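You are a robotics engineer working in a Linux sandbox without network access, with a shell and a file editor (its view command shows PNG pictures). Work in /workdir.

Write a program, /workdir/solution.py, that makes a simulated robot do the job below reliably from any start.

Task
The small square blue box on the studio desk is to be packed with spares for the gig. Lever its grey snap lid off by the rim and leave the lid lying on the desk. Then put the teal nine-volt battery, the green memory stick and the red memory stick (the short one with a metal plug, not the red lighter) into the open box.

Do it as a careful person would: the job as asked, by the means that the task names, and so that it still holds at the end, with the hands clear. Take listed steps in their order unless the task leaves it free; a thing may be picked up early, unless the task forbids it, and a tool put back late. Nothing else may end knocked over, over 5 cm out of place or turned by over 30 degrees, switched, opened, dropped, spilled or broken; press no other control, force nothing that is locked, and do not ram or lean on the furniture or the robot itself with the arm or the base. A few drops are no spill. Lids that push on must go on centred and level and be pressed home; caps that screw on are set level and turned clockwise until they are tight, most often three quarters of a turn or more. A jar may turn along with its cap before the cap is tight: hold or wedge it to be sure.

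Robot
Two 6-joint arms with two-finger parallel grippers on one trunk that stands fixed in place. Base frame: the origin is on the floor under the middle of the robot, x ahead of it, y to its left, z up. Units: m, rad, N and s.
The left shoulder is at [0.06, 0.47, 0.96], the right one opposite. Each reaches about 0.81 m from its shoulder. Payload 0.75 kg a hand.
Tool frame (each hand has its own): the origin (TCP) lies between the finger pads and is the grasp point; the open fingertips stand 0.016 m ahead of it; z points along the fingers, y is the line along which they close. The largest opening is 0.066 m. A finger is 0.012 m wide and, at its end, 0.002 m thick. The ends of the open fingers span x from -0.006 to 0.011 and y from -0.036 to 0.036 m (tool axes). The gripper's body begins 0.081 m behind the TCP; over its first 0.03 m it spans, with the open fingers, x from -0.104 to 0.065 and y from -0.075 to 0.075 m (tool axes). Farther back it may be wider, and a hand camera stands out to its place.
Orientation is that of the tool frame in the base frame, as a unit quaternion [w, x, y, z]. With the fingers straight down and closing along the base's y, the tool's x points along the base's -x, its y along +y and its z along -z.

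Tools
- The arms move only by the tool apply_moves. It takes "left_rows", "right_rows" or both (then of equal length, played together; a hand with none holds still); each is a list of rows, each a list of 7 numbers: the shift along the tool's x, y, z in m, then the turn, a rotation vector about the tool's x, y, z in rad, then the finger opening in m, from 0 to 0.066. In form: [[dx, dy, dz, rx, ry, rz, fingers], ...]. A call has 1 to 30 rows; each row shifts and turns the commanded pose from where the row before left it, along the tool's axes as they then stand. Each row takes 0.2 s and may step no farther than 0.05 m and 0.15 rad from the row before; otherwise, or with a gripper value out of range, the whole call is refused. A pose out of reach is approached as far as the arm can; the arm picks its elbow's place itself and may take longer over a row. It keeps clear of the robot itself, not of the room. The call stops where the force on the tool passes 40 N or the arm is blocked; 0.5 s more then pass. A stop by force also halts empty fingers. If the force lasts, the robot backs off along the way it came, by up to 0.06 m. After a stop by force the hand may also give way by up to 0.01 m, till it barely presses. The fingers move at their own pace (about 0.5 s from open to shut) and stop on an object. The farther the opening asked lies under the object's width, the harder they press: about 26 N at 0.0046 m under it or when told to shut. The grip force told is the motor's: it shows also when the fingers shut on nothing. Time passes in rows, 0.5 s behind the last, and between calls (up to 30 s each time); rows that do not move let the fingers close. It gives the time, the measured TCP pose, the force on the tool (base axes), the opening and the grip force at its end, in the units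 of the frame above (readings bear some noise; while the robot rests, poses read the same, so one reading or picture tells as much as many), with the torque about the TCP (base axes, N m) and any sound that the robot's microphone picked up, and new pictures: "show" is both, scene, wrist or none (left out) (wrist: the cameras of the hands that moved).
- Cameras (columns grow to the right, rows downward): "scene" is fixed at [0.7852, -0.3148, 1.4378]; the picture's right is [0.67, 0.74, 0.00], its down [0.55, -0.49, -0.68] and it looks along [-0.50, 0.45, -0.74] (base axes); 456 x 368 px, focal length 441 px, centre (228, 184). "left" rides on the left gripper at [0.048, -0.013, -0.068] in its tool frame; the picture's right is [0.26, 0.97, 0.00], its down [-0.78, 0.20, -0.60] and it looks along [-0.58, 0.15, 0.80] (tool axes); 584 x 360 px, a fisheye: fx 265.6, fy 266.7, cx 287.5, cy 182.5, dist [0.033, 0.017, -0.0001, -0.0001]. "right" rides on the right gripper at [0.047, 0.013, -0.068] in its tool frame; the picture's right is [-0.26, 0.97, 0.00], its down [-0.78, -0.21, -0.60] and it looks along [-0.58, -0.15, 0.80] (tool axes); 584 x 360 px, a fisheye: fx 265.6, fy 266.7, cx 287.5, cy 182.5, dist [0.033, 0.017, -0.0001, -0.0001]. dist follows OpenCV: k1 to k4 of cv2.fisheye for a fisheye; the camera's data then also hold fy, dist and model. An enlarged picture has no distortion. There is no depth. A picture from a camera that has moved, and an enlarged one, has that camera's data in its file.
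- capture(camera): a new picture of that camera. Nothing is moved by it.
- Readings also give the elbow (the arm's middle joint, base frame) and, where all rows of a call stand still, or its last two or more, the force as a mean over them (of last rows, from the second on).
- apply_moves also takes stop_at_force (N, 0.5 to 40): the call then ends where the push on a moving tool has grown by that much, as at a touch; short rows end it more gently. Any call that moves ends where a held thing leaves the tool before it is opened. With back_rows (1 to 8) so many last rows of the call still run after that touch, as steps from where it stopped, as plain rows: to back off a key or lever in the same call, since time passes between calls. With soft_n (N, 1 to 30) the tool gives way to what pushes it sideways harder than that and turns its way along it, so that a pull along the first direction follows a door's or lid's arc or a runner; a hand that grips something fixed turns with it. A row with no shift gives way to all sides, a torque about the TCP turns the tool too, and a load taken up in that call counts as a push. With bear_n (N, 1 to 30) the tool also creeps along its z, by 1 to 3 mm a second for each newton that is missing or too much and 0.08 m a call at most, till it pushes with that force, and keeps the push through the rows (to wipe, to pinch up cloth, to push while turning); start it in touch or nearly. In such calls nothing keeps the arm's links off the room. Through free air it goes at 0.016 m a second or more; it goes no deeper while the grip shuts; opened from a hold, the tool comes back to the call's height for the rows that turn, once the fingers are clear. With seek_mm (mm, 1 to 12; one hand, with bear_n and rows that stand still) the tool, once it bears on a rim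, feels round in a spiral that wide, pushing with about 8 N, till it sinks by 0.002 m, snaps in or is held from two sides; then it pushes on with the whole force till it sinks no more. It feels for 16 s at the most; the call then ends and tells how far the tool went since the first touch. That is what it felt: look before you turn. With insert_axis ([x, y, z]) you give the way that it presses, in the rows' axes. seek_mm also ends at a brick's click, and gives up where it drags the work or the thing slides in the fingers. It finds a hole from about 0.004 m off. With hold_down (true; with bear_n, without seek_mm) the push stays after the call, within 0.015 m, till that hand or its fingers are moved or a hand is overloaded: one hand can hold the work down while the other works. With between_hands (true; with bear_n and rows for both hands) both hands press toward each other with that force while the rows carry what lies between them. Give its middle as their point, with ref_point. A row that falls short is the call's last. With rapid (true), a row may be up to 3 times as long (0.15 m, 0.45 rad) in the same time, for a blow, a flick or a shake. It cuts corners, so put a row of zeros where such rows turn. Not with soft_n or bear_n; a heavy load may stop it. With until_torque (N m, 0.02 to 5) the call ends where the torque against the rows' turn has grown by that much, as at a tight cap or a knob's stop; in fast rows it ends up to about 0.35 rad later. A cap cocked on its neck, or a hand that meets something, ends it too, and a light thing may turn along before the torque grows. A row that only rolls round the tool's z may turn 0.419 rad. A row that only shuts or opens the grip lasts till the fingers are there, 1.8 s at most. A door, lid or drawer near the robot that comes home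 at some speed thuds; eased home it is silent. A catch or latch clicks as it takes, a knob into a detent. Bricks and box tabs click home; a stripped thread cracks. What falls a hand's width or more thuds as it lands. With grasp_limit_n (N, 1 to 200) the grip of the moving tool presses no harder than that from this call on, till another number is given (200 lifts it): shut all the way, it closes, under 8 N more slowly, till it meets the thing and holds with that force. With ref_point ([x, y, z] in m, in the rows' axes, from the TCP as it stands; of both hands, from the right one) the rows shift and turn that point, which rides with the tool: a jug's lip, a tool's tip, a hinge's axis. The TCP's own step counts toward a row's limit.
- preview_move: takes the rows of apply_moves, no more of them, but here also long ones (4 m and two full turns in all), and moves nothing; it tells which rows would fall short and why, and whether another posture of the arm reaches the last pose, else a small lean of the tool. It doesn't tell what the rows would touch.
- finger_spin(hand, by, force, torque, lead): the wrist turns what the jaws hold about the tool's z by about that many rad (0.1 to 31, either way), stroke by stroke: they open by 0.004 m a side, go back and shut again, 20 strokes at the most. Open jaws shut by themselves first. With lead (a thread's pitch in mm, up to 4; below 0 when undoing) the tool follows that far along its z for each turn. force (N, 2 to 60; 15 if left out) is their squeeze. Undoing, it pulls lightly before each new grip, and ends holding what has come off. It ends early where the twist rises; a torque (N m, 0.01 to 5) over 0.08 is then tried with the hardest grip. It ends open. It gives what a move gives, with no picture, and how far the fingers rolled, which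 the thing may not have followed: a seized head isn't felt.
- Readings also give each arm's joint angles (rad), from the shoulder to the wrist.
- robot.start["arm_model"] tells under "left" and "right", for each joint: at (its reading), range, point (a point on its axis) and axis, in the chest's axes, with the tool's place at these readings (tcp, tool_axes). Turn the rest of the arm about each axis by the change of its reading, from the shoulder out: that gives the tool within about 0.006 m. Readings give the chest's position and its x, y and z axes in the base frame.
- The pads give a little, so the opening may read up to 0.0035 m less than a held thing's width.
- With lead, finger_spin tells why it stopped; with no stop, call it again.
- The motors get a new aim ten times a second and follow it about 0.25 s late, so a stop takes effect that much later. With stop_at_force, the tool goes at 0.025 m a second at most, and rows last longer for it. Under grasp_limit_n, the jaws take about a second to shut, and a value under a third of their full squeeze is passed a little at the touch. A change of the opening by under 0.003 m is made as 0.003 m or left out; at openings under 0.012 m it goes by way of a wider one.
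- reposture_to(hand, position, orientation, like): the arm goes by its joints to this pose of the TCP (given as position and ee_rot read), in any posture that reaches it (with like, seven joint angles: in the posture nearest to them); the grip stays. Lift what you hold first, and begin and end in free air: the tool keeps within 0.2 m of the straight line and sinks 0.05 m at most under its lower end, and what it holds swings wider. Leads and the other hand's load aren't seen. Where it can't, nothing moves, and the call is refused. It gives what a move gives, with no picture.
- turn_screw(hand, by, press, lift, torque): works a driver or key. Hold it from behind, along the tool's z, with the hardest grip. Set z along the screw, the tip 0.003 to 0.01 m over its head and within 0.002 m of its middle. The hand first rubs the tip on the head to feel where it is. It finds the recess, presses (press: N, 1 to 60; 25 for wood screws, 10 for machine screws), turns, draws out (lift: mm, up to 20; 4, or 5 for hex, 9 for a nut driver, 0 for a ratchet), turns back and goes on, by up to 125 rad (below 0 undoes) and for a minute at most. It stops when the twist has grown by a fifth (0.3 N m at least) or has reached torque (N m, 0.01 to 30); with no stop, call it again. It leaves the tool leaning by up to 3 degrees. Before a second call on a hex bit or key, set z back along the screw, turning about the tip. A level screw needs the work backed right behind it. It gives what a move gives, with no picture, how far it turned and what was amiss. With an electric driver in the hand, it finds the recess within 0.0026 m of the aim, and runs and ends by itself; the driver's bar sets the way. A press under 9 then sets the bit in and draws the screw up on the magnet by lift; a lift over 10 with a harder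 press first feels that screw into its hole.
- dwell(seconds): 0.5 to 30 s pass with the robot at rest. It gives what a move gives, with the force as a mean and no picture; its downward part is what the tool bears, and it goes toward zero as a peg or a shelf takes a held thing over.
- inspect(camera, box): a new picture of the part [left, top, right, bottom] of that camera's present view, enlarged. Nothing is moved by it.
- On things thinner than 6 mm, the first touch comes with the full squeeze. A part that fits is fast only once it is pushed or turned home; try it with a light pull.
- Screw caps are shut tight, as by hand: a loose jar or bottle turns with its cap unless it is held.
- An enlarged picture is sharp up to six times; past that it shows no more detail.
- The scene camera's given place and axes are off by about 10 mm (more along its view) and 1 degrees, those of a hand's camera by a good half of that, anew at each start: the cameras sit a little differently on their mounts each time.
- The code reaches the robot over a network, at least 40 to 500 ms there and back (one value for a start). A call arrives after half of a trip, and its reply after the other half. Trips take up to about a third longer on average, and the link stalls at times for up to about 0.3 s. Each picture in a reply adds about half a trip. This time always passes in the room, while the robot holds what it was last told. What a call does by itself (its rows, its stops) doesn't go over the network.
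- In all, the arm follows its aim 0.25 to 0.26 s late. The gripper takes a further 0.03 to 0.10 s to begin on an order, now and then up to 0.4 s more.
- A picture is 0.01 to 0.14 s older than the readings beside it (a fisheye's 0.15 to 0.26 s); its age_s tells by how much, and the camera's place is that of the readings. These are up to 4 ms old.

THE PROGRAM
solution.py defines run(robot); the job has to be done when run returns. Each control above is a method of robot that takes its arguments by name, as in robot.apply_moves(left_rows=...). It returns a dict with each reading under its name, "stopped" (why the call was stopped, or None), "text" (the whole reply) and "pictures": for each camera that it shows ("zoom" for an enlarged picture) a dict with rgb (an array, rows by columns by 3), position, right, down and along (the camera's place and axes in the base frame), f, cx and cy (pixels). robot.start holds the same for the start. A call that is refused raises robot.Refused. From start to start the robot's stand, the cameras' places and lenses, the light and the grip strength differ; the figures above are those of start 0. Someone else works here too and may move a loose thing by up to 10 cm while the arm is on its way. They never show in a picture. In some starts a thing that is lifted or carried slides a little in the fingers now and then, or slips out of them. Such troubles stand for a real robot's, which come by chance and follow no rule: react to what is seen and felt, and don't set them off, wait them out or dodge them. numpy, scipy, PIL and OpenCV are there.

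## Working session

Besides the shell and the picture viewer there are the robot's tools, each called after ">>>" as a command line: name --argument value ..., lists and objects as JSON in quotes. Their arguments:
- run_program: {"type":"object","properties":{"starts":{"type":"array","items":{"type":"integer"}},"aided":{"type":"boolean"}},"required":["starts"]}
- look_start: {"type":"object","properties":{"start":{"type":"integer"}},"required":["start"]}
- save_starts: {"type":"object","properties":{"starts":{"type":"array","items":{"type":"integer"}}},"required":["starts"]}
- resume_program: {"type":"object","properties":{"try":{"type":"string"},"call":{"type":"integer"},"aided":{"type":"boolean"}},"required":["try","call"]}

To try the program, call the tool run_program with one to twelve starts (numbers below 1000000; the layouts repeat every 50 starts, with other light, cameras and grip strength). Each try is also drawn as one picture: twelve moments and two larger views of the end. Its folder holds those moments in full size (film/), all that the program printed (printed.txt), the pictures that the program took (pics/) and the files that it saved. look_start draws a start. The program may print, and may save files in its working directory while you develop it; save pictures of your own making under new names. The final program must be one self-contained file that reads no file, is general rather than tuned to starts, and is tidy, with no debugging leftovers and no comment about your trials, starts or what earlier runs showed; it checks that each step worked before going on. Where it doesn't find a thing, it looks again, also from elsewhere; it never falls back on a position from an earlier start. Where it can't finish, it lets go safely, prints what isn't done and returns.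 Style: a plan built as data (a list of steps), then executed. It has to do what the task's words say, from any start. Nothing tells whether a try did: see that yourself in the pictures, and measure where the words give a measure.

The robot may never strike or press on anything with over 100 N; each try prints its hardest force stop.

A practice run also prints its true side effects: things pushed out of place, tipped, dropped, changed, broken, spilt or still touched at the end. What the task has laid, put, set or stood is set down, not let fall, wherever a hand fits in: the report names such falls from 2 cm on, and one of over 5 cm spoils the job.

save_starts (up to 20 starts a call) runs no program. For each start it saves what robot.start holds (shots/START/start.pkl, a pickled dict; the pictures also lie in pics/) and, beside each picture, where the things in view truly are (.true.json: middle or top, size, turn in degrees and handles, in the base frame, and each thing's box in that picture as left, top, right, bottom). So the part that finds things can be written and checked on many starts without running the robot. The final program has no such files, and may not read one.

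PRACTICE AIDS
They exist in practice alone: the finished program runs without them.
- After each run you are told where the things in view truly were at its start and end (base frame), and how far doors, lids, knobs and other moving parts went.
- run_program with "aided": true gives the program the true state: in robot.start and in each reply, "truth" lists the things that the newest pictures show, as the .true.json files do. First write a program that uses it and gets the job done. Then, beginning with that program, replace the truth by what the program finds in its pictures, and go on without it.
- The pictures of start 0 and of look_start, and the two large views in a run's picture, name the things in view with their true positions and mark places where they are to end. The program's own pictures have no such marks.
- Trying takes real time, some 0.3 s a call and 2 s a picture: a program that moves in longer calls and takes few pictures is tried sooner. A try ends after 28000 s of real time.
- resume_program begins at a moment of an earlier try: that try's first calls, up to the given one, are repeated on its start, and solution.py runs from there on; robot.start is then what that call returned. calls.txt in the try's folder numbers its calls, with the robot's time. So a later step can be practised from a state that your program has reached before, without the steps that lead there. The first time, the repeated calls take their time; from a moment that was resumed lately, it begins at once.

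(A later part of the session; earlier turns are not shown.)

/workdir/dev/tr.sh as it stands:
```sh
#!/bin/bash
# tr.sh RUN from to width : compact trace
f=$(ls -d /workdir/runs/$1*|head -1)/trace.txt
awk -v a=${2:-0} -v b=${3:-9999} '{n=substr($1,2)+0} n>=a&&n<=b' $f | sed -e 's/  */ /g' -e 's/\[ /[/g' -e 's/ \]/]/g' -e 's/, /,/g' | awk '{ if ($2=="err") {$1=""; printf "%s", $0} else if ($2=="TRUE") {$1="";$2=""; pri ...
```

>>> run_program --starts '[38,39,40,41,42,43,44,45,46,47]' --aided true

```text
start 38: the program ran to its end; ended at 272 s after 166 calls; force stops 0; side effects: none; picture: runs/074_start38/film.png
truly, at the start (base frame, m): ear plug box middle [0.44, 0.08, 0.771], turned -90.0 degrees; nine volt battery middle [0.48, -0.14, 0.792], turned -90.0 degrees; memory stick middle [0.426, -0.08, 0.787], turned -90.0 degrees; memory stick middle [0.516, -0.07, 0.787], turned -90.0 degrees; laptop lid middle [0.476, -0.191, 0.78], turned to -0.0 degrees (shut 0.0, open 103.0); ear plug box lid middle [0.44, 0.08, 0.803], turned -90.0 degrees; laptop middle [0.483, -0.191, 0.761], turned -86.0 degrees; white adapter lead middle [0.515, 0.027, 0.759]; usb plug middle [0.516, 0.02, 0.754], turned 80.0 degrees; jack plug middle [0.572, 0.006, 0.754], turned 13.0 degrees; kick fader middle [0.414, -0.498, 0.815], slid to -0.0 (shut 0.0, open 0.08); red keyboard octave down button middle [0.575, -0.471, 0.88], slid to -0.0 (shut 0.0, open 0.002)
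truly, at the end (base frame, m): ear plug box middle [0.438, 0.075, 0.771], turned -87.0 degrees; nine volt battery middle [0.438, 0.075, 0.762], turned -177.0 degrees; memory stick middle [0.437, 0.076, 0.783], turned -125.0 degrees; memory stick middle [0.441, 0.076, 0.775], turned -136.0 degrees; kick fader middle [0.414, -0.498, 0.815], slid to -0.0 (shut 0.0, open 0.08); ear plug box lid middle [0.445, 0.193, 0.761], turned -91.0 degrees; laptop lid middle [0.476, -0.191, 0.78], turned to -0.0 degrees (shut 0.0, open 103.0); first f key middle [0.464, -0.524, 0.856], turned to -0.0 degrees (shut 0.0, open 4.0); snare fader middle [0.414, -0.533, 0.815], slid to -0.0 (shut 0.0, open 0.08); laptop middle [0.483, -0.191, 0.761], turned -86.0 degrees; first g key middle [0.46, -0.548, 0.855], turned to -0.0 degrees (shut 0.0, open 4.0); hats fader middle [0.414, -0.567, 0.815], slid to -0.0 (shut 0.0, open 0.08); first a key middle [0.46, -0.57, 0.855], turned to -0.0 degrees (shut 0.0, open 4.0); first b key middle [0.465, -0.594, 0.856], turned to -0.0 degrees (shut 0.0, open 4.0); bass fader middle [0.414, -0.602, 0.815], slid to -0.0 (shut 0.0, open 0.08); second c key middle [0.465, -0.614, 0.856], turned to -0.0 degrees (shut 0.0, open 4.0)
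truly, parts that move: laptop lid turns from 0 (shut) to 103 (open) degrees: -0 at the start, -0 to -0 on the way, -0 at the end; kick fader slides from 0 (shut) to 80 (open) mm: -0 at the start, -0 to -0 on the way, -0 at the end; red keyboard octave down button slides from 0 (shut) to 2 (open) mm: -0 at the start, -0 to -0 on the way, -0 at the end; first f key turns from 0 (shut) to 4 (open) degrees: -0 at the start, -0 to -0 on the way, -0 at the end; snare fader slides from 0 (shut) to 80 (open) mm: -0 at the start, -0 to -0 on the way, -0 at the end; first f sharp key turns from 0 (shut) to 6 (open) degrees: -0 at the start, -0 to -0 on the way, -0 at the end; first g key turns from 0 (shut) to 4 (open) degrees: -0 at the start, -0 to -0 on the way, -0 at the end; hats fader slides from 0 (shut) to 80 (open) mm: -0 at the start, -0 to -0 on the way, -0 at the end
put the green memory stick into the box: the green memory stick has moved
Done.

start 39: the program ran to its end; ended at 188 s after 96 calls; force stops 0; side effects: none; picture: runs/074_start39/film.png
truly, at the start (base frame, m): ear plug box middle [0.39, 0.08, 0.771], turned -90.0 degrees; nine volt battery middle [0.43, -0.14, 0.792], turned -90.0 degrees; memory stick middle [0.376, -0.08, 0.787], turned -90.0 degrees; memory stick middle [0.466, -0.07, 0.787], turned -90.0 degrees; ear plug box lid middle [0.39, 0.08, 0.803], turned -90.0 degrees; laptop lid middle [0.426, -0.191, 0.78], turned to -0.0 degrees (shut 0.0, open 103.0); laptop middle [0.433, -0.191, 0.761], turned -86.0 degrees; video adapter middle [0.52, 0.115, 0.755], turned 76.0 degrees; white adapter lead middle [0.465, 0.027, 0.759]; loose usb cable middle [0.56, 0.131, 0.755]; usb plug middle [0.466, 0.02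, 0.754], turned 80.0 degrees; usb plug middle [0.577, 0.265, 0.754], turned -62.0 degrees; jack plug middle [0.522, 0.006, 0.754], turned 13.0 degrees; loose audio cable middle [0.652, 0.108, 0.763]; usb plug middle [0.574, -0.019, 0.754], turned 38.0 degrees; loose usb cable middle [0.653, 0.081, 0.758]
truly, at the end (base frame, m): ear plug box middle [0.385, 0.074, 0.771], turned -90.0 degrees; nine volt battery middle [0.39, 0.074, 0.762], turned -12.0 degrees; memory stick middle [0.392, 0.078, 0.783], turned -29.0 degrees; memory stick middle [0.387, 0.073, 0.775], turned -40.0 degrees; ear plug box lid middle [0.392, 0.2, 0.761], turned -92.0 degrees; laptop lid middle [0.426, -0.191, 0.78], turned to -0.0 degrees (shut 0.0, open 103.0); kick fader middle [0.364, -0.498, 0.815], slid to -0.0 (shut 0.0, open 0.08); laptop middle [0.433, -0.191, 0.761], turned -86.0 degrees; first f key middle [0.414, -0.524, 0.856], turned to -0.0 degrees (shut 0.0, open 4.0); snare fader middle [0.364, -0.533, 0.815], slid to -0.0 (shut 0.0, open 0.08); first f sharp key middle [0.434, -0.536, 0.865], turned to -0.0 degrees (shut 0.0, open 6.0); red keyboard octave down button middle [0.525, -0.471, 0.88], slid to -0.0 (shut 0.0, open 0.002); first g sharp key middle [0.434, -0.559, 0.865], turned to -0.0 degrees (shut 0.0, open 6.0); red keyboard arp button middle [0.525, -0.501, 0.88], slid to -0.0 (shut 0.0, open 0.002); hats fader middle [0.364, -0.567, 0.815], slid to -0.0 (shut 0.0, open 0.08); first a sharp key middle [0.434, -0.581, 0.865], turned to -0.0 degrees (shut 0.0, open 6.0)
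truly, parts that move: laptop lid turns from 0 (shut) to 103 (open) degrees: -0 at the start, -0 to -0 on the way, -0 at the end; kick fader slides from 0 (shut) to 80 (open) mm: -0 at the start, -0 to -0 on the way, -0 at the end; first f key turns from 0 (shut) to 4 (open) degrees: -0 at the start, -0 to -0 on the way, -0 at the end; snare fader slides from 0 (shut) to 80 (open) mm: -0 at the start, -0 to -0 on the way, -0 at the end; first g key turns from 0 (shut) to 4 (open) degrees: -0 at the start, -0 to -0 on the way, -0 at the end; red keyboard octave down button slides from 0 (shut) to 2 (open) mm: -0 at the start, -0 to -0 on the way, -0 at the end; first f sharp key turns from 0 (shut) to 6 (open) degrees: -0 at the start, -0 to -0 on the way, -0 at the end; first g sharp key turns from 0 (shut) to 6 (open) degrees: -0 at the start, -0 to -0 on the way, -0 at the end
Done.

start 40: the program ran to its end; ended at 280 s after 159 calls; force stops 0; side effects: none; picture: runs/074_start40/film.png
truly, at the start (base frame, m): ear plug box middle [0.44, 0.13, 0.771], turned -90.0 degrees; nine volt battery middle [0.48, -0.09, 0.792], turned -90.0 degrees; memory stick middle [0.426, -0.03, 0.787], turned -90.0 degrees; memory stick middle [0.516, -0.02, 0.787], turned -90.0 degrees; laptop lid middle [0.476, -0.141, 0.78], turned to -0.0 degrees (shut 0.0, open 103.0); laptop middle [0.483, -0.141, 0.761], turned -86.0 degrees; ear plug box lid middle [0.44, 0.13, 0.803], turned -90.0 degrees; white adapter lead middle [0.515, 0.077, 0.759]; usb plug middle [0.516, 0.07, 0.754], turned 80.0 degrees; video adapter middle [0.57, 0.165, 0.755], turned 76.0 degrees; usb plug middle [0.627, 0.315, 0.754], turned -62.0 degrees; jack plug middle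 [0.572, 0.056, 0.754], turned 13.0 degrees; loose usb cable middle [0.61, 0.181, 0.755]; usb plug middle [0.624, 0.031, 0.754], turned 38.0 degrees; kick fader middle [0.414, -0.448, 0.815], slid to -0.0 (shut 0.0, open 0.08); usb hub lead middle [0.678, -0.176, 0.754]
truly, at the end (base frame, m): ear plug box middle [0.436, 0.122, 0.771], turned -93.0 degrees; nine volt battery middle [0.433, 0.119, 0.762], turned -94.0 degrees; memory stick middle [0.438, 0.121, 0.783], turned -136.0 degrees; memory stick middle [0.436, 0.121, 0.775], turned -133.0 degrees; ear plug box lid middle [0.441, 0.255, 0.761], turned -107.0 degrees; snare fader middle [0.414, -0.483, 0.815], slid to -0.0 (shut 0.0, open 0.08); hats fader middle [0.414, -0.517, 0.815], slid to -0.0 (shut 0.0, open 0.08); laptop lid middle [0.476, -0.141, 0.78], turned to -0.0 degrees (shut 0.0, open 103.0); bass fader middle [0.414, -0.552, 0.815], slid to -0.0 (shut 0.0, open 0.08); laptop middle [0.483, -0.141, 0.761], turned -86.0 degrees; second c key middle [0.465, -0.564, 0.856], turned to -0.0 degrees (shut 0.0, open 4.0); keys fader middle [0.414, -0.586, 0.815], slid to -0.0 (shut 0.0, open 0.08); second d key middle [0.461, -0.588, 0.855], turned to -0.0 degrees (shut 0.0, open 4.0); red keyboard cutoff knob middle [0.557, -0.56, 0.886], turned to 108.0 degrees (shut 0.0, open 270.0); guitar fader middle [0.414, -0.621, 0.815], slid to -0.0 (shut 0.0, open 0.08); video adapter middle [0.57, 0.165, 0.755], turned 76.0 degrees
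truly, parts that move: laptop lid turns from 0 (shut) to 103 (open) degrees: -0 at the start, -0 to -0 on the way, -0 at the end; kick fader slides from 0 (shut) to 80 (open) mm: -0 at the start, -0 to -0 on the way, -0 at the end; red keyboard octave down button slides from 0 (shut) to 2 (open) mm: -0 at the start, -0 to -0 on the way, -0 at the end; first f key turns from 0 (shut) to 4 (open) degrees: -0 at the start, -0 to -0 on the way, -0 at the end; snare fader slides from 0 (shut) to 80 (open) mm: -0 at the start, -0 to -0 on the way, -0 at the end; first g key turns from 0 (shut) to 4 (open) degrees: -0 at the start, -0 to -0 on the way, -0 at the end; hats fader slides from 0 (shut) to 80 (open) mm: -0 at the start, -0 to -0 on the way, -0 at the end; first a key turns from 0 (shut) to 4 (open) degrees: -0 at the start, -0 to -0 on the way, -0 at the end
Done.

start 41: the program ran to its end; ended at 213 s after 100 calls; force stops 0; side effects: none; picture: runs/074_start41/film.png
truly, at the start (base frame, m): ear plug box middle [0.44, 0.03, 0.771], turned -90.0 degrees; nine volt battery middle [0.48, -0.19, 0.792], turned -90.0 degrees; memory stick middle [0.426, -0.13, 0.787], turned -90.0 degrees; memory stick middle [0.516, -0.12, 0.787], turned -90.0 degrees; ear plug box lid middle [0.44, 0.03, 0.803], turned -90.0 degrees; laptop lid middle [0.476, -0.241, 0.78], turned to -0.0 degrees (shut 0.0, open 103.0); laptop middle [0.483, -0.241, 0.761], turned -86.0 degrees; white adapter lead middle [0.515, -0.023, 0.759]; usb plug middle [0.516, -0.03, 0.754], turned 80.0 degrees; video adapter middle [0.57, 0.065, 0.755], turned 76.0 degrees; loose usb cable middle [0.61, 0.081, 0.755]; jack plug middle [0.572, -0.044, 0.754], turned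 13.0 degrees; usb plug middle [0.627, 0.215, 0.754], turned -62.0 degrees; usb plug middle [0.624, -0.069, 0.754], turned 38.0 degrees
truly, at the end (base frame, m): ear plug box middle [0.439, 0.026, 0.771], turned -87.0 degrees; nine volt battery middle [0.437, 0.02, 0.762], turned -4.0 degrees; memory stick middle [0.44, 0.028, 0.783], turned -37.0 degrees; memory stick middle [0.44, 0.025, 0.775], turned -37.0 degrees; laptop lid middle [0.476, -0.241, 0.78], turned to -0.0 degrees (shut 0.0, open 103.0); laptop middle [0.483, -0.241, 0.761], turned -86.0 degrees; ear plug box lid middle [0.459, 0.147, 0.761], turned -90.0 degrees; kick fader middle [0.414, -0.548, 0.815], slid to -0.0 (shut 0.0, open 0.08); first f key middle [0.464, -0.574, 0.856], turned to -0.0 degrees (shut 0.0, open 4.0); snare fader middle [0.414, -0.583, 0.815], slid to -0.0 (shut 0.0, open 0.08); first f sharp key middle [0.484, -0.586, 0.865], turned to -0.0 degrees (shut 0.0, open 6.0); hats fader middle [0.414, -0.617, 0.815], slid to -0.0 (shut 0.0, open 0.08); first b key middle [0.465, -0.644, 0.856], turned to -0.0 degrees (shut 0.0, open 4.0); bass fader middle [0.414, -0.652, 0.815], slid to -0.0 (shut 0.0, open 0.08); usb plug middle [0.627, 0.215, 0.754], turned -62.0 degrees; white adapter lead middle [0.515, -0.023, 0.759]
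truly, parts that move: laptop lid turns from 0 (shut) to 103 (open) degrees: -0 at the start, -0 to -0 on the way, -0 at the end; kick fader slides from 0 (shut) to 80 (open) mm: -0 at the start, -0 to -0 on the way, -0 at the end; first f key turns from 0 (shut) to 4 (open) degrees: -0 at the start, -0 to -0 on the way, -0 at the end; snare fader slides from 0 (shut) to 80 (open) mm: -0 at the start, -0 to -0 on the way, -0 at the end; first g key turns from 0 (shut) to 4 (open) degrees: -0 at the start, -0 to -0 on the way, -0 at the end; hats fader slides from 0 (shut) to 80 (open) mm: -0 at the start, -0 to -0 on the way, -0 at the end; first a key turns from 0 (shut) to 4 (open) degrees: -0 at the start, -0 to -0 on the way, -0 at the end; first f sharp key turns from 0 (shut) to 6 (open) degrees: -0 at the start, -0 to -0 on the way, -0 at the end
Done.

start 42: the program ran to its end; ended at 287 s after 172 calls; force stops 0; side effects: none; picture: runs/074_start42/film.png
truly, at the start (base frame, m): ear plug box middle [0.44, 0.08, 0.771], turned -90.0 degrees; nine volt battery middle [0.48, -0.14, 0.792], turned -90.0 degrees; memory stick middle [0.426, -0.08, 0.787], turned -90.0 degrees; memory stick middle [0.516, -0.07, 0.787], turned -90.0 degrees; ear plug box lid middle [0.44, 0.08, 0.803], turned -90.0 degrees; laptop lid middle [0.476, -0.191, 0.78], turned to -0.0 degrees (shut 0.0, open 103.0); laptop middle [0.483, -0.191, 0.761], turned -86.0 degrees; white adapter lead middle [0.515, 0.027, 0.759]; usb plug middle [0.516, 0.02, 0.754], turned 80.0 degrees; video adapter middle [0.57, 0.115, 0.755], turned 76.0 degrees; loose usb cable middle [0.609, 0.132, 0.755]; jack plug middle [0.572, 0.006, 0.754], turned 13.0 degrees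; kick fader middle [0.414, -0.498, 0.815], slid to -0.0 (shut 0.0, open 0.08); usb plug middle [0.627, 0.266, 0.754], turned -62.0 degrees
truly, at the end (base frame, m): ear plug box middle [0.44, 0.074, 0.771], turned -88.0 degrees; nine volt battery middle [0.439, 0.071, 0.762], turned -178.0 degrees; memory stick middle [0.441, 0.071, 0.783], turned -138.0 degrees; memory stick middle [0.44, 0.076, 0.775], turned -124.0 degrees; ear plug box lid middle [0.443, 0.197, 0.761], turned -92.0 degrees; laptop lid middle [0.476, -0.191, 0.78], turned to -0.0 degrees (shut 0.0, open 103.0); first f key middle [0.464, -0.524, 0.856], turned to -0.0 degrees (shut 0.0, open 4.0); laptop middle [0.483, -0.191, 0.761], turned -86.0 degrees; first g key middle [0.46, -0.548, 0.855], turned to -0.0 degrees (shut 0.0, open 4.0); first f sharp key middle [0.484, -0.536, 0.865], turned to -0.0 degrees (shut 0.0, open 6.0); first g sharp key middle [0.484, -0.559, 0.865], turned to -0.0 degrees (shut 0.0, open 6.0); first a key middle [0.46, -0.57, 0.855], turned to -0.0 degrees (shut 0.0, open 4.0); first a sharp key middle [0.484, -0.581, 0.865], turned to -0.0 degrees (shut 0.0, open 6.0); first b key middle [0.465, -0.594, 0.856], turned to -0.0 degrees (shut 0.0, open 4.0); bass fader middle [0.414, -0.602, 0.815], slid to -0.0 (shut 0.0, open 0.08); second c key middle [0.465, -0.614, 0.856], turned to -0.0 degrees (shut 0.0, open 4.0)
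truly, parts that move: laptop lid turns from 0 (shut) to 103 (open) degrees: -0 at the start, -0 to -0 on the way, -0 at the end; kick fader slides from 0 (shut) to 80 (open) mm: -0 at the start, -0 to -0 on the way, -0 at the end; first f key turns from 0 (shut) to 4 (open) degrees: -0 at the start, -0 to -0 on the way, -0 at the end; snare fader slides from 0 (shut) to 80 (open) mm: -0 at the start, -0 to -0 on the way, -0 at the end; first g key turns from 0 (shut) to 4 (open) degrees: -0 at the start, -0 to -0 on the way, -0 at the end; first f sharp key turns from 0 (shut) to 6 (open) degrees: -0 at the start, -0 to -0 on the way, -0 at the end; hats fader slides from 0 (shut) to 80 (open) mm: -0 at the start, -0 to -0 on the way, -0 at the end; first g sharp key turns from 0 (shut) to 6 (open) degrees: -0 at the start, -0 to -0 on the way, -0 at the end
put the battery into the box: the battery has moved
Done.

start 43: the program ran to its end; ended at 199 s after 103 calls; force stops 0; side effects: none; picture: runs/074_start43/film.png
truly, at the start (base frame, m): ear plug box middle [0.39, 0.08, 0.771], turned -90.0 degrees; nine volt battery middle [0.43, -0.14, 0.792], turned -90.0 degrees; memory stick middle [0.376, -0.08, 0.787], turned -90.0 degrees; memory stick middle [0.466, -0.07, 0.787], turned -90.0 degrees; laptop lid middle [0.426, -0.191, 0.78], turned to -0.0 degrees (shut 0.0, open 103.0); ear plug box lid middle [0.39, 0.08, 0.803], turned -90.0 degrees; laptop middle [0.433, -0.191, 0.761], turned -86.0 degrees; white adapter lead middle [0.465, 0.027, 0.759]; usb plug middle [0.466, 0.02, 0.754], turned 80.0 degrees; jack plug middle [0.522, 0.006, 0.754], turned 13.0 degrees; video adapter middle [0.52, 0.115, 0.755], turned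 76.0 degrees; usb plug middle [0.574, -0.019, 0.754], turned 38.0 degrees; loose usb cable middle [0.56, 0.131, 0.755]; usb hub lead middle [0.628, -0.226, 0.754]; usb plug middle [0.577, 0.265, 0.754], turned -62.0 degrees; usb hub middle [0.666, -0.07, 0.76], turned -78.0 degrees
truly, at the end (base frame, m): ear plug box middle [0.388, 0.078, 0.771], turned -90.0 degrees; nine volt battery middle [0.389, 0.077, 0.762], turned 0.0 degrees; memory stick middle [0.389, 0.078, 0.783], turned -40.0 degrees; memory stick middle [0.389, 0.081, 0.775], turned -41.0 degrees; kick fader middle [0.364, -0.498, 0.815], slid to -0.0 (shut 0.0, open 0.08); ear plug box lid middle [0.397, 0.199, 0.761], turned -92.0 degrees; laptop lid middle [0.426, -0.191, 0.78], turned to -0.0 degrees (shut 0.0, open 103.0); first f key middle [0.414, -0.524, 0.856], turned to -0.0 degrees (shut 0.0, open 4.0); laptop middle [0.433, -0.191, 0.761], turned -86.0 degrees; snare fader middle [0.364, -0.533, 0.815], slid to -0.0 (shut 0.0, open 0.08); first f sharp key middle [0.434, -0.536, 0.865], turned to -0.0 degrees (shut 0.0, open 6.0); first g key middle [0.41, -0.548, 0.855], turned to -0.0 degrees (shut 0.0, open 4.0); red keyboard octave down button middle [0.525, -0.471, 0.88], slid to -0.0 (shut 0.0, open 0.002); first g sharp key middle [0.434, -0.559, 0.865], turned to -0.0 degrees (shut 0.0, open 6.0); first a key middle [0.41, -0.57, 0.855], turned to -0.0 degrees (shut 0.0, open 4.0); hats fader middle [0.364, -0.567, 0.815], slid to -0.0 (shut 0.0, open 0.08)
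truly, parts that move: laptop lid turns from 0 (shut) to 103 (open) degrees: -0 at the start, -0 to -0 on the way, -0 at the end; kick fader slides from 0 (shut) to 80 (open) mm: -0 at the start, -0 to -0 on the way, -0 at the end; first f key turns from 0 (shut) to 4 (open) degrees: -0 at the start, -0 to -0 on the way, -0 at the end; snare fader slides from 0 (shut) to 80 (open) mm: -0 at the start, -0 to -0 on the way, -0 at the end; first f sharp key turns from 0 (shut) to 6 (open) degrees: -0 at the start, -0 to -0 on the way, -0 at the end; first g key turns from 0 (shut) to 4 (open) degrees: -0 at the start, -0 to -0 on the way, -0 at the end; first g sharp key turns from 0 (shut) to 6 (open) degrees: -0 at the start, -0 to -0 on the way, -0 at the end; first a key turns from 0 (shut) to 4 (open) degrees: -0 at the start, -0 to -0 on the way, -0 at the end
Done.

start 44: the program ran to its end; ended at 489 s after 241 calls; force stops 0; side effects: none; picture: runs/074_start44/film.png
truly, at the start (base frame, m): ear plug box middle [0.44, 0.13, 0.771], turned -90.0 degrees; nine volt battery middle [0.48, -0.09, 0.792], turned -90.0 degrees; memory stick middle [0.426, -0.03, 0.787], turned -90.0 degrees; memory stick middle [0.516, -0.02, 0.787], turned -90.0 degrees; laptop lid middle [0.476, -0.141, 0.78], turned to -0.0 degrees (shut 0.0, open 103.0); laptop middle [0.483, -0.141, 0.761], turned -86.0 degrees; ear plug box lid middle [0.44, 0.13, 0.803], turned -90.0 degrees; white adapter lead middle [0.515, 0.077, 0.759]; usb plug middle [0.516, 0.07, 0.754], turned 80.0 degrees; jack plug middle [0.572, 0.056, 0.754], turned 13.0 degrees; usb plug middle [0.624, 0.031, 0.754], turned 38.0 degrees; kick fader middle [0.414, -0.448,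 0.815], slid to -0.0 (shut 0.0, open 0.08); video adapter middle [0.57, 0.165, 0.755], turned 76.0 degrees; red keyboard octave down button middle [0.575, -0.421, 0.88], slid to -0.0 (shut 0.0, open 0.002); usb hub lead middle [0.678, -0.176, 0.754]; first f key middle [0.464, -0.474, 0.856], turned to -0.0 degrees (shut 0.0, open 4.0)
truly, at the end (base frame, m): ear plug box middle [0.44, 0.125, 0.771], turned -89.0 degrees; nine volt battery middle [0.443, 0.126, 0.762], turned -89.0 degrees; memory stick middle [0.444, 0.125, 0.783], turned -132.0 degrees; memory stick middle [0.441, 0.124, 0.775], turned -129.0 degrees; ear plug box lid middle [0.45, 0.249, 0.761], turned -98.0 degrees; first g key middle [0.46, -0.498, 0.855], turned to -0.0 degrees (shut 0.0, open 4.0); first f sharp key middle [0.484, -0.486, 0.865], turned to -0.0 degrees (shut 0.0, open 6.0); first g sharp key middle [0.484, -0.509, 0.865], turned to -0.0 degrees (shut 0.0, open 6.0); laptop lid middle [0.476, -0.141, 0.78], turned to -0.0 degrees (shut 0.0, open 103.0); red keyboard octave down button middle [0.575, -0.421, 0.88], slid to -0.0 (shut 0.0, open 0.002); first a sharp key middle [0.484, -0.531, 0.865], turned to -0.0 degrees (shut 0.0, open 6.0); first b key middle [0.465, -0.544, 0.856], turned to -0.0 degrees (shut 0.0, open 4.0); laptop middle [0.483, -0.141, 0.761], turned -86.0 degrees; second c key middle [0.465, -0.564, 0.856], turned to -0.0 degrees (shut 0.0, open 4.0); keys fader middle [0.414, -0.586, 0.815], slid to -0.0 (shut 0.0, open 0.08); second c sharp key middle [0.485, -0.576, 0.865], turned to -0.0 degrees (shut 0.0, open 6.0)
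truly, parts that move: laptop lid turns from 0 (shut) to 103 (open) degrees: -0 at the start, -0 to -0 on the way, -0 at the end; kick fader slides from 0 (shut) to 80 (open) mm: -0 at the start, -0 to -0 on the way, -0 at the end; red keyboard octave down button slides from 0 (shut) to 2 (open) mm: -0 at the start, -0 to -0 on the way, -0 at the end; first f key turns from 0 (shut) to 4 (open) degrees: -0 at the start, -0 to -0 on the way, -0 at the end; snare fader slides from 0 (shut) to 80 (open) mm: -0 at the start, -0 to -0 on the way, -0 at the end; hats fader slides from 0 (shut) to 80 (open) mm: -0 at the start, -0 to -0 on the way, -0 at the end; first b key turns from 0 (shut) to 4 (open) degrees: -0 at the start, -0 to -0 on the way, -0 at the end; bass fader slides from 0 (shut) to 80 (open) mm: -0 at the start, -0 to -0 on the way, -0 at the end
lever the lid off: the box is not where it was
lever the lid off: the box is not where it was
lever the lid off: the box is not where it was
lever the lid off: the box is not where it was
lever the lid off: the box is not where it was
lever the lid off: the box is not where it was
lever the lid off: the box is not where it was
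put the battery into the box: the battery has moved
put the battery into the box: stopped in row 6 (left hand): the held thing left the tool; the commanded pose is now the measured one
put the red memory stick into the box: the red memory stick is not where it was
Done.

start 45: the program ran to its end; ended at 178 s after 99 calls; force stops 0; side effects: none; picture: runs/074_start45/film.png
truly, at the start (base frame, m): ear plug box middle [0.44, 0.03, 0.771], turned -90.0 degrees; nine volt battery middle [0.48, -0.19, 0.792], turned -90.0 degrees; memory stick middle [0.426, -0.13, 0.787], turned -90.0 degrees; memory stick middle [0.516, -0.12, 0.787], turned -90.0 degrees; ear plug box lid middle [0.44, 0.03, 0.803], turned -90.0 degrees; laptop lid middle [0.476, -0.241, 0.78], turned to -0.0 degrees (shut 0.0, open 103.0); laptop middle [0.483, -0.241, 0.761], turned -86.0 degrees; white adapter lead middle [0.515, -0.023, 0.759]; usb plug middle [0.516, -0.03, 0.754], turned 80.0 degrees; video adapter middle [0.57, 0.065, 0.755], turned 76.0 degrees; loose usb cable middle [0.609, 0.082, 0.755]; jack plug middle [0.572, -0.044, 0.754], turned 13.0 degrees; usb plug middle [0.627, 0.216, 0.754], turned -62.0 degrees; usb plug middle [0.624, -0.069, 0.754], turned 38.0 degrees
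truly, at the end (base frame, m): ear plug box middle [0.432, 0.021, 0.771], turned -92.0 degrees; nine volt battery middle [0.434, 0.021, 0.762], turned -11.0 degrees; memory stick middle [0.431, 0.022, 0.783], turned -42.0 degrees; memory stick middle [0.433, 0.022, 0.775], turned -41.0 degrees; laptop lid middle [0.476, -0.241, 0.78], turned to -0.0 degrees (shut 0.0, open 103.0); laptop middle [0.483, -0.241, 0.761], turned -86.0 degrees; ear plug box lid middle [0.446, 0.15, 0.761], turned -91.0 degrees; first f key middle [0.464, -0.574, 0.856], turned to -0.0 degrees (shut 0.0, open 4.0); snare fader middle [0.414, -0.583, 0.815], slid to -0.0 (shut 0.0, open 0.08); first f sharp key middle [0.484, -0.586, 0.865], turned to -0.0 degrees (shut 0.0, open 6.0); hats fader middle [0.414, -0.617, 0.815], slid to -0.0 (shut 0.0, open 0.08); first g sharp key middle [0.484, -0.609, 0.865], turned to -0.0 degrees (shut 0.0, open 6.0); bass fader middle [0.414, -0.652, 0.815], slid to -0.0 (shut 0.0, open 0.08); white adapter lead middle [0.515, -0.023, 0.759]; usb plug middle [0.516, -0.03, 0.754], turned 80.0 degrees; usb plug middle [0.627, 0.216, 0.754], turned -62.0 degrees
truly, parts that move: laptop lid turns from 0 (shut) to 103 (open) degrees: -0 at the start, -0 to -0 on the way, -0 at the end; kick fader slides from 0 (shut) to 80 (open) mm: -0 at the start, -0 to -0 on the way, -0 at the end; first f key turns from 0 (shut) to 4 (open) degrees: -0 at the start, -0 to -0 on the way, -0 at the end; snare fader slides from 0 (shut) to 80 (open) mm: -0 at the start, -0 to -0 on the way, -0 at the end; first g key turns from 0 (shut) to 4 (open) degrees: -0 at the start, -0 to -0 on the way, -0 at the end; hats fader slides from 0 (shut) to 80 (open) mm: -0 at the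 start, -0 to -0 on the way, -0 at the end; first g sharp key turns from 0 (shut) to 6 (open) degrees: -0 at the start, -0 to -0 on the way, -0 at the end; first a key turns from 0 (shut) to 4 (open) degrees: -0 at the start, -0 to -0 on the way, -0 at the end
Done.

start 46: the program ran to its end; ended at 302 s after 157 calls; force stops 1, the hardest at 40 N; side effects: none; picture: runs/074_start46/film.png
truly, at the start (base frame, m): ear plug box middle [0.44, 0.08, 0.771], turned -90.0 degrees; nine volt battery middle [0.48, -0.14, 0.792], turned -90.0 degrees; memory stick middle [0.426, -0.08, 0.787], turned -90.0 degrees; memory stick middle [0.516, -0.07, 0.787], turned -90.0 degrees; laptop lid middle [0.476, -0.191, 0.78], turned to -0.0 degrees (shut 0.0, open 103.0); laptop middle [0.483, -0.191, 0.761], turned -86.0 degrees; ear plug box lid middle [0.44, 0.08, 0.803], turned -90.0 degrees; white adapter lead middle [0.515, 0.027, 0.759]; usb plug middle [0.516, 0.02, 0.754], turned 80.0 degrees; jack plug middle [0.572, 0.006, 0.754], turned 13.0 degrees; kick fader middle [0.414, -0.498, 0.815], slid to -0.0 (shut 0.0, open 0.08); usb plug middle [0.624, -0.019, 0.754], turned 38.0 degrees; video adapter middle [0.57, 0.115, 0.755], turned 76.0 degrees; first f key middle [0.464, -0.524, 0.856], turned to -0.0 degrees (shut 0.0, open 4.0); snare fader middle [0.414, -0.533, 0.815], slid to -0.0 (shut 0.0, open 0.08); usb hub lead middle [0.678, -0.226, 0.754]
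truly, at the end (base frame, m): ear plug box middle [0.439, 0.078, 0.771], turned -88.0 degrees; nine volt battery middle [0.446, 0.082, 0.762], turned -18.0 degrees; memory stick middle [0.439, 0.076, 0.783], turned -138.0 degrees; memory stick middle [0.446, 0.073, 0.775], turned -138.0 degrees; kick fader middle [0.414, -0.498, 0.815], slid to -0.0 (shut 0.0, open 0.08); ear plug box lid middle [0.452, 0.212, 0.761], turned -89.0 degrees; laptop lid middle [0.476, -0.191, 0.78], turned to -0.0 degrees (shut 0.0, open 103.0); first f key middle [0.464, -0.524, 0.856], turned to -0.0 degrees (shut 0.0, open 4.0); laptop middle [0.483, -0.191, 0.761], turned -86.0 degrees; snare fader middle [0.414, -0.533, 0.815], slid to -0.0 (shut 0.0, open 0.08); first g key middle [0.46, -0.548, 0.855], turned to -0.0 degrees (shut 0.0, open 4.0); hats fader middle [0.414, -0.567, 0.815], slid to -0.0 (shut 0.0, open 0.08); first a key middle [0.46, -0.57, 0.855], turned to -0.0 degrees (shut 0.0, open 4.0); first b key middle [0.465, -0.594, 0.856], turned to -0.0 degrees (shut 0.0, open 4.0); bass fader middle [0.414, -0.602, 0.815], slid to -0.0 (shut 0.0, open 0.08); second c key middle [0.465, -0.614, 0.856], turned to -0.0 degrees (shut 0.0, open 4.0)
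truly, parts that move: laptop lid turns from 0 (shut) to 103 (open) degrees: -0 at the start, -0 to -0 on the way, -0 at the end; kick fader slides from 0 (shut) to 80 (open) mm: -0 at the start, -0 to -0 on the way, -0 at the end; first f key turns from 0 (shut) to 4 (open) degrees: -0 at the start, -0 to -0 on the way, -0 at the end; snare fader slides from 0 (shut) to 80 (open) mm: -0 at the start, -0 to -0 on the way, -0 at the end; red keyboard octave down button slides from 0 (shut) to 2 (open) mm: -0 at the start, -0 to -0 on the way, -0 at the end; first g key turns from 0 (shut) to 4 (open) degrees: -0 at the start, -0 to -0 on the way, -0 at the end; hats fader slides from 0 (shut) to 80 (open) mm: -0 at the start, -0 to -0 on the way, -0 at the end; first a key turns from 0 (shut) to 4 (open) degrees: -0 at the start, -0 to -0 on the way, -0 at the end
leave the lid lying on the desk: the lid is not seen lying flat on the desk
put the green memory stick into the box: the green memory stick has moved
put the green memory stick into the box: stopped in row 2 (left hand): the force on the tool passed its limit at 40 N (the readings are from after the stop); the commanded pose is now the measured one
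Done.

start 47: the program ran to its end; ended at 202 s after 100 calls; force stops 0; side effects: none; picture: runs/074_start47/film.png
truly, at the start (base frame, m): ear plug box middle [0.44, 0.03, 0.771], turned -90.0 degrees; nine volt battery middle [0.48, -0.19, 0.792], turned -90.0 degrees; memory stick middle [0.426, -0.13, 0.787], turned -90.0 degrees; memory stick middle [0.516, -0.12, 0.787], turned -90.0 degrees; laptop lid middle [0.476, -0.241, 0.78], turned to -0.0 degrees (shut 0.0, open 103.0); laptop middle [0.483, -0.241, 0.761], turned -86.0 degrees; ear plug box lid middle [0.44, 0.03, 0.803], turned -90.0 degrees; white adapter lead middle [0.515, -0.023, 0.759]; usb plug middle [0.516, -0.03, 0.754], turned 80.0 degrees; jack plug middle [0.572, -0.044, 0.754], turned 13.0 degrees; usb plug middle [0.624, -0.069, 0.754], turned 38.0 degrees; video adapter middle [0.57, 0.065, 0.755], turned 76.0 degrees; loose usb cable middle [0.61, 0.081, 0.755]; usb hub lead middle [0.678, -0.276, 0.754]; usb hub middle [0.716, -0.12, 0.76], turned -78.0 degrees; usb plug middle [0.627, 0.215, 0.754], turned -62.0 degrees
truly, at the end (base frame, m): ear plug box middle [0.443, 0.023, 0.771], turned -89.0 degrees; nine volt battery middle [0.446, 0.022, 0.762], turned -18.0 degrees; memory stick middle [0.444, 0.023, 0.783], turned -41.0 degrees; memory stick middle [0.444, 0.026, 0.775], turned -40.0 degrees; laptop lid middle [0.476, -0.241, 0.78], turned to -0.0 degrees (shut 0.0, open 103.0); laptop middle [0.483, -0.241, 0.761], turned -86.0 degrees; ear plug box lid middle [0.433, 0.149, 0.761], turned -91.0 degrees; first f key middle [0.464, -0.574, 0.856], turned to -0.0 degrees (shut 0.0, open 4.0); first f sharp key middle [0.484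, -0.586, 0.865], turned to -0.0 degrees (shut 0.0, open 6.0); first g sharp key middle [0.484, -0.609, 0.865], turned to -0.0 degrees (shut 0.0, open 6.0); first a sharp key middle [0.484, -0.631, 0.865], turned to -0.0 degrees (shut 0.0, open 6.0); first b key middle [0.465, -0.644, 0.856], turned to -0.0 degrees (shut 0.0, open 4.0); usb plug middle [0.627, 0.215, 0.754], turned -62.0 degrees; white adapter lead middle [0.515, -0.023, 0.759]; second c key middle [0.465, -0.664, 0.856], turned to -0.0 degrees (shut 0.0, open 4.0); usb plug middle [0.516, -0.03, 0.754], turned 80.0 degrees
truly, parts that move: laptop lid turns from 0 (shut) to 103 (open) degrees: -0 at the start, -0 to -0 on the way, -0 at the end; kick fader slides from 0 (shut) to 80 (open) mm: -0 at the start, -0 to -0 on the way, -0 at the end; first f key turns from 0 (shut) to 4 (open) degrees: -0 at the start, -0 to -0 on the way, -0 at the end; snare fader slides from 0 (shut) to 80 (open) mm: -0 at the start, -0 to -0 on the way, -0 at the end; first f sharp key turns from 0 (shut) to 6 (open) degrees: -0 at the start, -0 to -0 on the way, -0 at the end; first g key turns from 0 (shut) to 4 (open) degrees: -0 at the start, -0 to -0 on the way, -0 at the end; hats fader slides from 0 (shut) to 80 (open) mm: -0 at the start, -0 to -0 on the way, -0 at the end; first g sharp key turns from 0 (shut) to 6 (open) degrees: -0 at the start, -0 to -0 on the way, -0 at the end
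Done.
```

```bash
cd /workdir; cp src/b_robot.py dev/b_robot_074.py; dev/tr.sh 074_start44 0 24 170 | head -70; grep -n "== recover" runs/074_start44/trace.txt | tr '\n' ' '
```

```text
  T  box [440,130,771] y-90 t0 | battery [480,-90,792] y-90 t0 | stick [426,-30,787] y-90 t0 | stick [516,-20,787] y-90 t0 | lid [440,130,803] y-90 t0
[1] l 334,252,1111 lag -1,1,-1 w60.0 f0 F9 r 341,-95,977 lag -1,-1,-5 w60.0 f0 F13
[2] l 320,250,1111 lag 5,-1,-5 w44.9 f0 F17 r 323,-94,979 lag 2,-1,-8 w44.9 f0 F23
[3] l 300,250,1117 lag 6,-1,-5 w24.9 f0 F18 r 304,-93,985 lag 2,1,-7 w24.9 f0 F20
[3] mount [-4.9 -1.9 1.1] 0.87
[3] mount [-0.5 0.3 -2.1] 0.85
[3] == survey
 v004_001 SHUT_BOX wide e0.98 c0.78 s1.00 at 433,121,755 yaw-0 lean1 d 2,-17,5
 v004_002 OPEN_BOX wide e0.60 c0.24 s0.17 at 615,-168,753 yaw4 lean1 d 44,-306,3
[5] r 301,-300,991 lag 2,2,-2 w24.9 f0 F14 err 1,0,1
[6] l 366,124,952 lag 2,5,1 w60.0 f0 F18 err 2,2,-2
 v006_003 SHUT_BOX wide e0.99 c0.98 s1.00 at 454,114,756 yaw-3 lean5 d 2,-3,6
 v006_004 OPEN_BOX wide e0.32 c0.13 s1.00 at 448,112,765 yaw-4 lean4 d -4,2,15
 v006_005 RED_STICK wide e0.91 c0.87 s1.00 at 417,-48,777 yaw-3 lean1 d 0,3,7
 v006_006 BATTERY wide e0.93 c0.98 s0.88 at 472,-116,774 yaw178 lean2 d -15,5,4
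 v006_007 BATTERY_ON_EDGE wide e0.71 c0.95 s0.91 at 469,-112,772 yaw-1 lean5 d -18,2,2
 v006_008 GREEN_STICK wide e0.75 c0.49 s0.12 at 305,160,734 yaw42 lean0 d -35,148,-36
[7] l 369,141,952 lag -0,-4,-10 w60.0 f0 F19 err 0,-4,-1
 v007_009 SHUT_BOX near e0.98 c0.98 s0.94 at 436,115,752 yaw-3 lean1 d -2,0,3
 v008_010 SHUT_BOX near e0.99 c0.81 s1.00 at 433,121,755 yaw-0 lean1 d -3,4,3
[8] == close_in 
[9] l 444,202,889 lag -4,-4,4 w44.9 f0 F16 r 432,36,890 lag 0,-2,4 w18.0 f0 F18 err 0,-2,-1 -1,0,1
 v009_012 SHUT_BOX near e0.70 c0.92 s0.99 at 421,148,752 yaw-2 lean3 d -16,31,0
 v009_013 SHUT_BOX near e0.94 c0.93 s0.90 at 418,135,729 yaw6 lean4 d -18,17,-23
 v009_014 SHUT_BOX wide e0.94 c0.93 s0.90 at 418,135,729 yaw6 lean4 d 1,11,-22
 v009_015 OPEN_BOX wide e0.42 c0.16 s0.95 at 416,123,757 yaw7 lean1 d -183,104,6
[9] == recover
[9] == survey
 v010_016 SHUT_BOX wide e0.98 c0.81 s1.00 at 434,121,756 yaw-0 lean1 d -137,-17,5
 v010_017 OPEN_BOX wide e0.65 c0.19 s0.17 at 616,-168,756 yaw4 lean1 d 52,-306,5
[11] r 302,-300,991 lag 3,-0,-1 w18.0 f0 F15 err 2,-0,-0
[12] l 364,121,955 lag -2,2,5 w60.0 f0 F19 err -1,0,-0
 v012_018 SHUT_BOX wide e0.99 c0.98 s1.00 at 447,114,755 yaw-3 lean3 d 2,-3,4
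 v012_019 OPEN_BOX wide e0.36 c0.19 s1.00 at 444,111,766 yaw-3 lean6 d -64,232,15
 v012_020 GREEN_STICK wide e0.60 c0.35 s0.12 at 308,162,747 yaw57 lean0 d -32,150,-24
[13] l 366,144,958 lag -2,-2,-6 w60.0 f0 F21 err -2,-0,2
 v013_021 SHUT_BOX near e0.98 c0.98 s0.94 at 435,114,752 yaw-3 lean1 d -2,-1,0
 v014_022 SHUT_BOX near e0.97 c0.74 s1.00 at 433,119,755 yaw1 lean3 d -3,3,3
[14] == close_in 
[15] l 442,203,888 lag -6,-2,3 w44.9 f0 F15 r 428,32,888 lag -3,-5,3 w18.0 f0 F18 err -1,1,-1 -5,-3,-0
 v015_024 SHUT_BOX near e0.70 c0.93 s0.97 at 421,146,752 yaw-2 lean3 d -15,30,1
 v015_025 SHUT_BOX near e0.84 c0.93 s0.91 at 416,134,729 yaw7 lean4 d -20,18,-22
 v015_026 SHUT_BOX wide e0.95 c0.93 s0.91 at 416,134,730 yaw7 lean4 d 6,10,-22
 v015_027 OPEN_BOX wide e0.42 c0.16 s0.94 at 414,122,758 yaw8 lean1 d -185,103,6
[15] == recover
[15] == survey
 v016_028 SHUT_BOX wide e0.98 c0.81 s1.00 at 434,121,755 yaw-0 lean1 d -137,-17,4
 v016_029 OPEN_BOX wide e0.56 c0.23 s0.17 at 617,-163,761 yaw4 lean0 d 53,-301,9
[17] l 302,298,992 lag -0,-0,-6 w44.9 f0 F10 err 2,-3,1
[18] r 326,-120,958 lag 1,2,-6 w60.0 f0 F18 err 0,2,2
 v018_030 SHUT_BOX wide e0.98 c0.99 s0.99 at 454,117,735 yaw2 lean7 d 9,7,-17
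 v018_031 OPEN_BOX wide e0.23 c0.40 s1.00 at 443,101,742 yaw4 lean1 d 5,5,-9
 v018_032 GREEN_STICK wide e0.62 c0.49 s0.14 at 304,33,756 yaw-35 lean0 d 6,-0,-14
[19] r 298,-301,989 lag 0,3,-3 w60.0 f0 F14 err -2,-1,-1
[20] l 365,166,952 lag -4,3,1 w60.0 f0 F17 err -2,1,-2
 v020_033 SHUT_BOX near e0.99 c0.98 s0.74 at 453,114,755 yaw-3 lean4 d 17,-21,10
 v021_034 SHUT_BOX near e0.92 c0.82 s1.00 at 432,122,753 yaw-0 lean1 d -5,8,4
[21] == close_in 
[22] l 444,200,888 lag -4,-2,5 w44.9 f0 F16 r 433,34,886 lag 1,-0,3 w18.0 f0 F17 err -1,-1,2 -2,1,-0
 v022_036 SHUT_BOX near e0.60 c0.95 s1.00 at 420,143,751 yaw-2 lean3 d -17,29,2
 v022_037 SHUT_BOX near e0.91 c0.93 s0.89 at 420,135,729 yaw6 lean4 d -18,21,-20
 v022_038 SHUT_BOX wide e0.94 c0.93 s0.89 at 419,135,729 yaw6 lean4 d 2,11,-20
 v022_039 OPEN_BOX wide e0.39 c0.16 s0.95 at 420,126,753 yaw-83 lean1 d -186,107,3
[22] == recover
[22] == survey
 v023_040 SHUT_BOX wide e0.99 c0.81 s1.00 at 434,121,756 yaw-0 lean1 d 3,-17,6
 v023_041 OPEN_BOX wide e0.47 c0.24 s0.17 at 614,-168,749 yaw5 lean0 d 50,-306,-0
[24] l 300,298,990 lag -1,1,-5 w44.9 f0 F10 err 0,-2,0
31:[9] == recover 53:[15] == recover 77:[22] == recover 109:[31] == recover 141:[40] == recover 169:[48] == recover 269:[83] == recover 304:[94] == recover 384:[123] == recover 607:[198] == recover 
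```

```bash
cd /workdir && n=$(grep -m1 STOP runs/074_start46/trace.txt | sed -E 's/^\[([0-9]+)\].*/\1/'); echo $n; dev/tr.sh 074_start46 $((n-9)) $((n+8)) 170 | grep -v -e wide -e near; grep "_LID" runs/074_start46/trace.txt
```

```text
96

  T  stick [369,-3,756] y-129 t8
[87] r 372,-12,769 lag 5,2,14 w16.6 f33 F19 err 1,0,6
[87] == let_go right
  T  stick [370,-3,754] y-129 t0
[88] r 372,-11,768 lag 5,3,13 w25.5 f2 F22
  T  stick [369,-3,754] y-129 t0
[89] r 374,-5,841 lag -0,-4,-22 w24.8 f0 F8 err 2,6,0
[89] == pick left green memory stick Grip(angle=0,pitch=86)
[90] r 376,-2,884 lag 1,-2,-22 w24.8 f0 F9 err 2,3,4
[91] r 300,-295,990 lag 1,5,-2 w24.8 f0 F14 err -1,5,-1
[92] l 368,-6,874 lag 1,2,1 w39.6 f0 F28 err 2,0,-0
[93] l 377,-12,818 lag -3,1,2 w39.6 f0 F23 err -1,-0,0
[94] l 374,-11,786 lag 4,1,5 w39.6 f0 F8 err 0,1,-1
[95] l 370,-11,766 lag 1,4,1 w39.6 f0 F22 err -2,3,-3
[96] HEARD None stopped in row 2 (left hand): the force on the tool passed its limit at 40 N (the readings are from after the stop); the commanded pose is now the measure
[96] STOP stopped in row 2 (left hand): the force on the tool passed its limit at 40 N (the readings are from after the stop); the commanded pose is now the measured one
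[96] l 371,-12,765 lag 0,0,0 w39.6 f0 F22
[96] == recover
[97] l 371,-13,886 lag -3,3,-18 w39.6 f0 F10 err 0,-1,6
[97] == pick left green memory stick Grip(angle=0,pitch=86)
[98] l 364,-8,872 lag -1,2,-13 w29.6 f0 F30 err -1,2,6
[99] l 376,-12,815 lag -2,-2,2 w29.6 f0 F26 err -0,-0,-0
[100] l 374,-12,784 lag 4,-5,7 w29.6 f0 F5 err -0,-0,0
[101] l 373,-14,765 lag 4,-3,4 w30.0 f0 F10 err 1,0,-4
[102] l 373,-14,765 lag 5,-3,16 w30.3 f1 F19 err 2,-1,8
[104] l 373,-16,768 lag -1,4,-16 w29.6 f0 F11 err -0,-2,2
[39]       v039_024_LID near e0.61 c1.00 s1.00 at 475,204,729 yaw-7 lean0 d 43,21,-9
[40]       v040_026_LID wide e0.96 c1.00 s1.00 at 463,193,749 yaw-7 lean1 d 4,-1,-21
```

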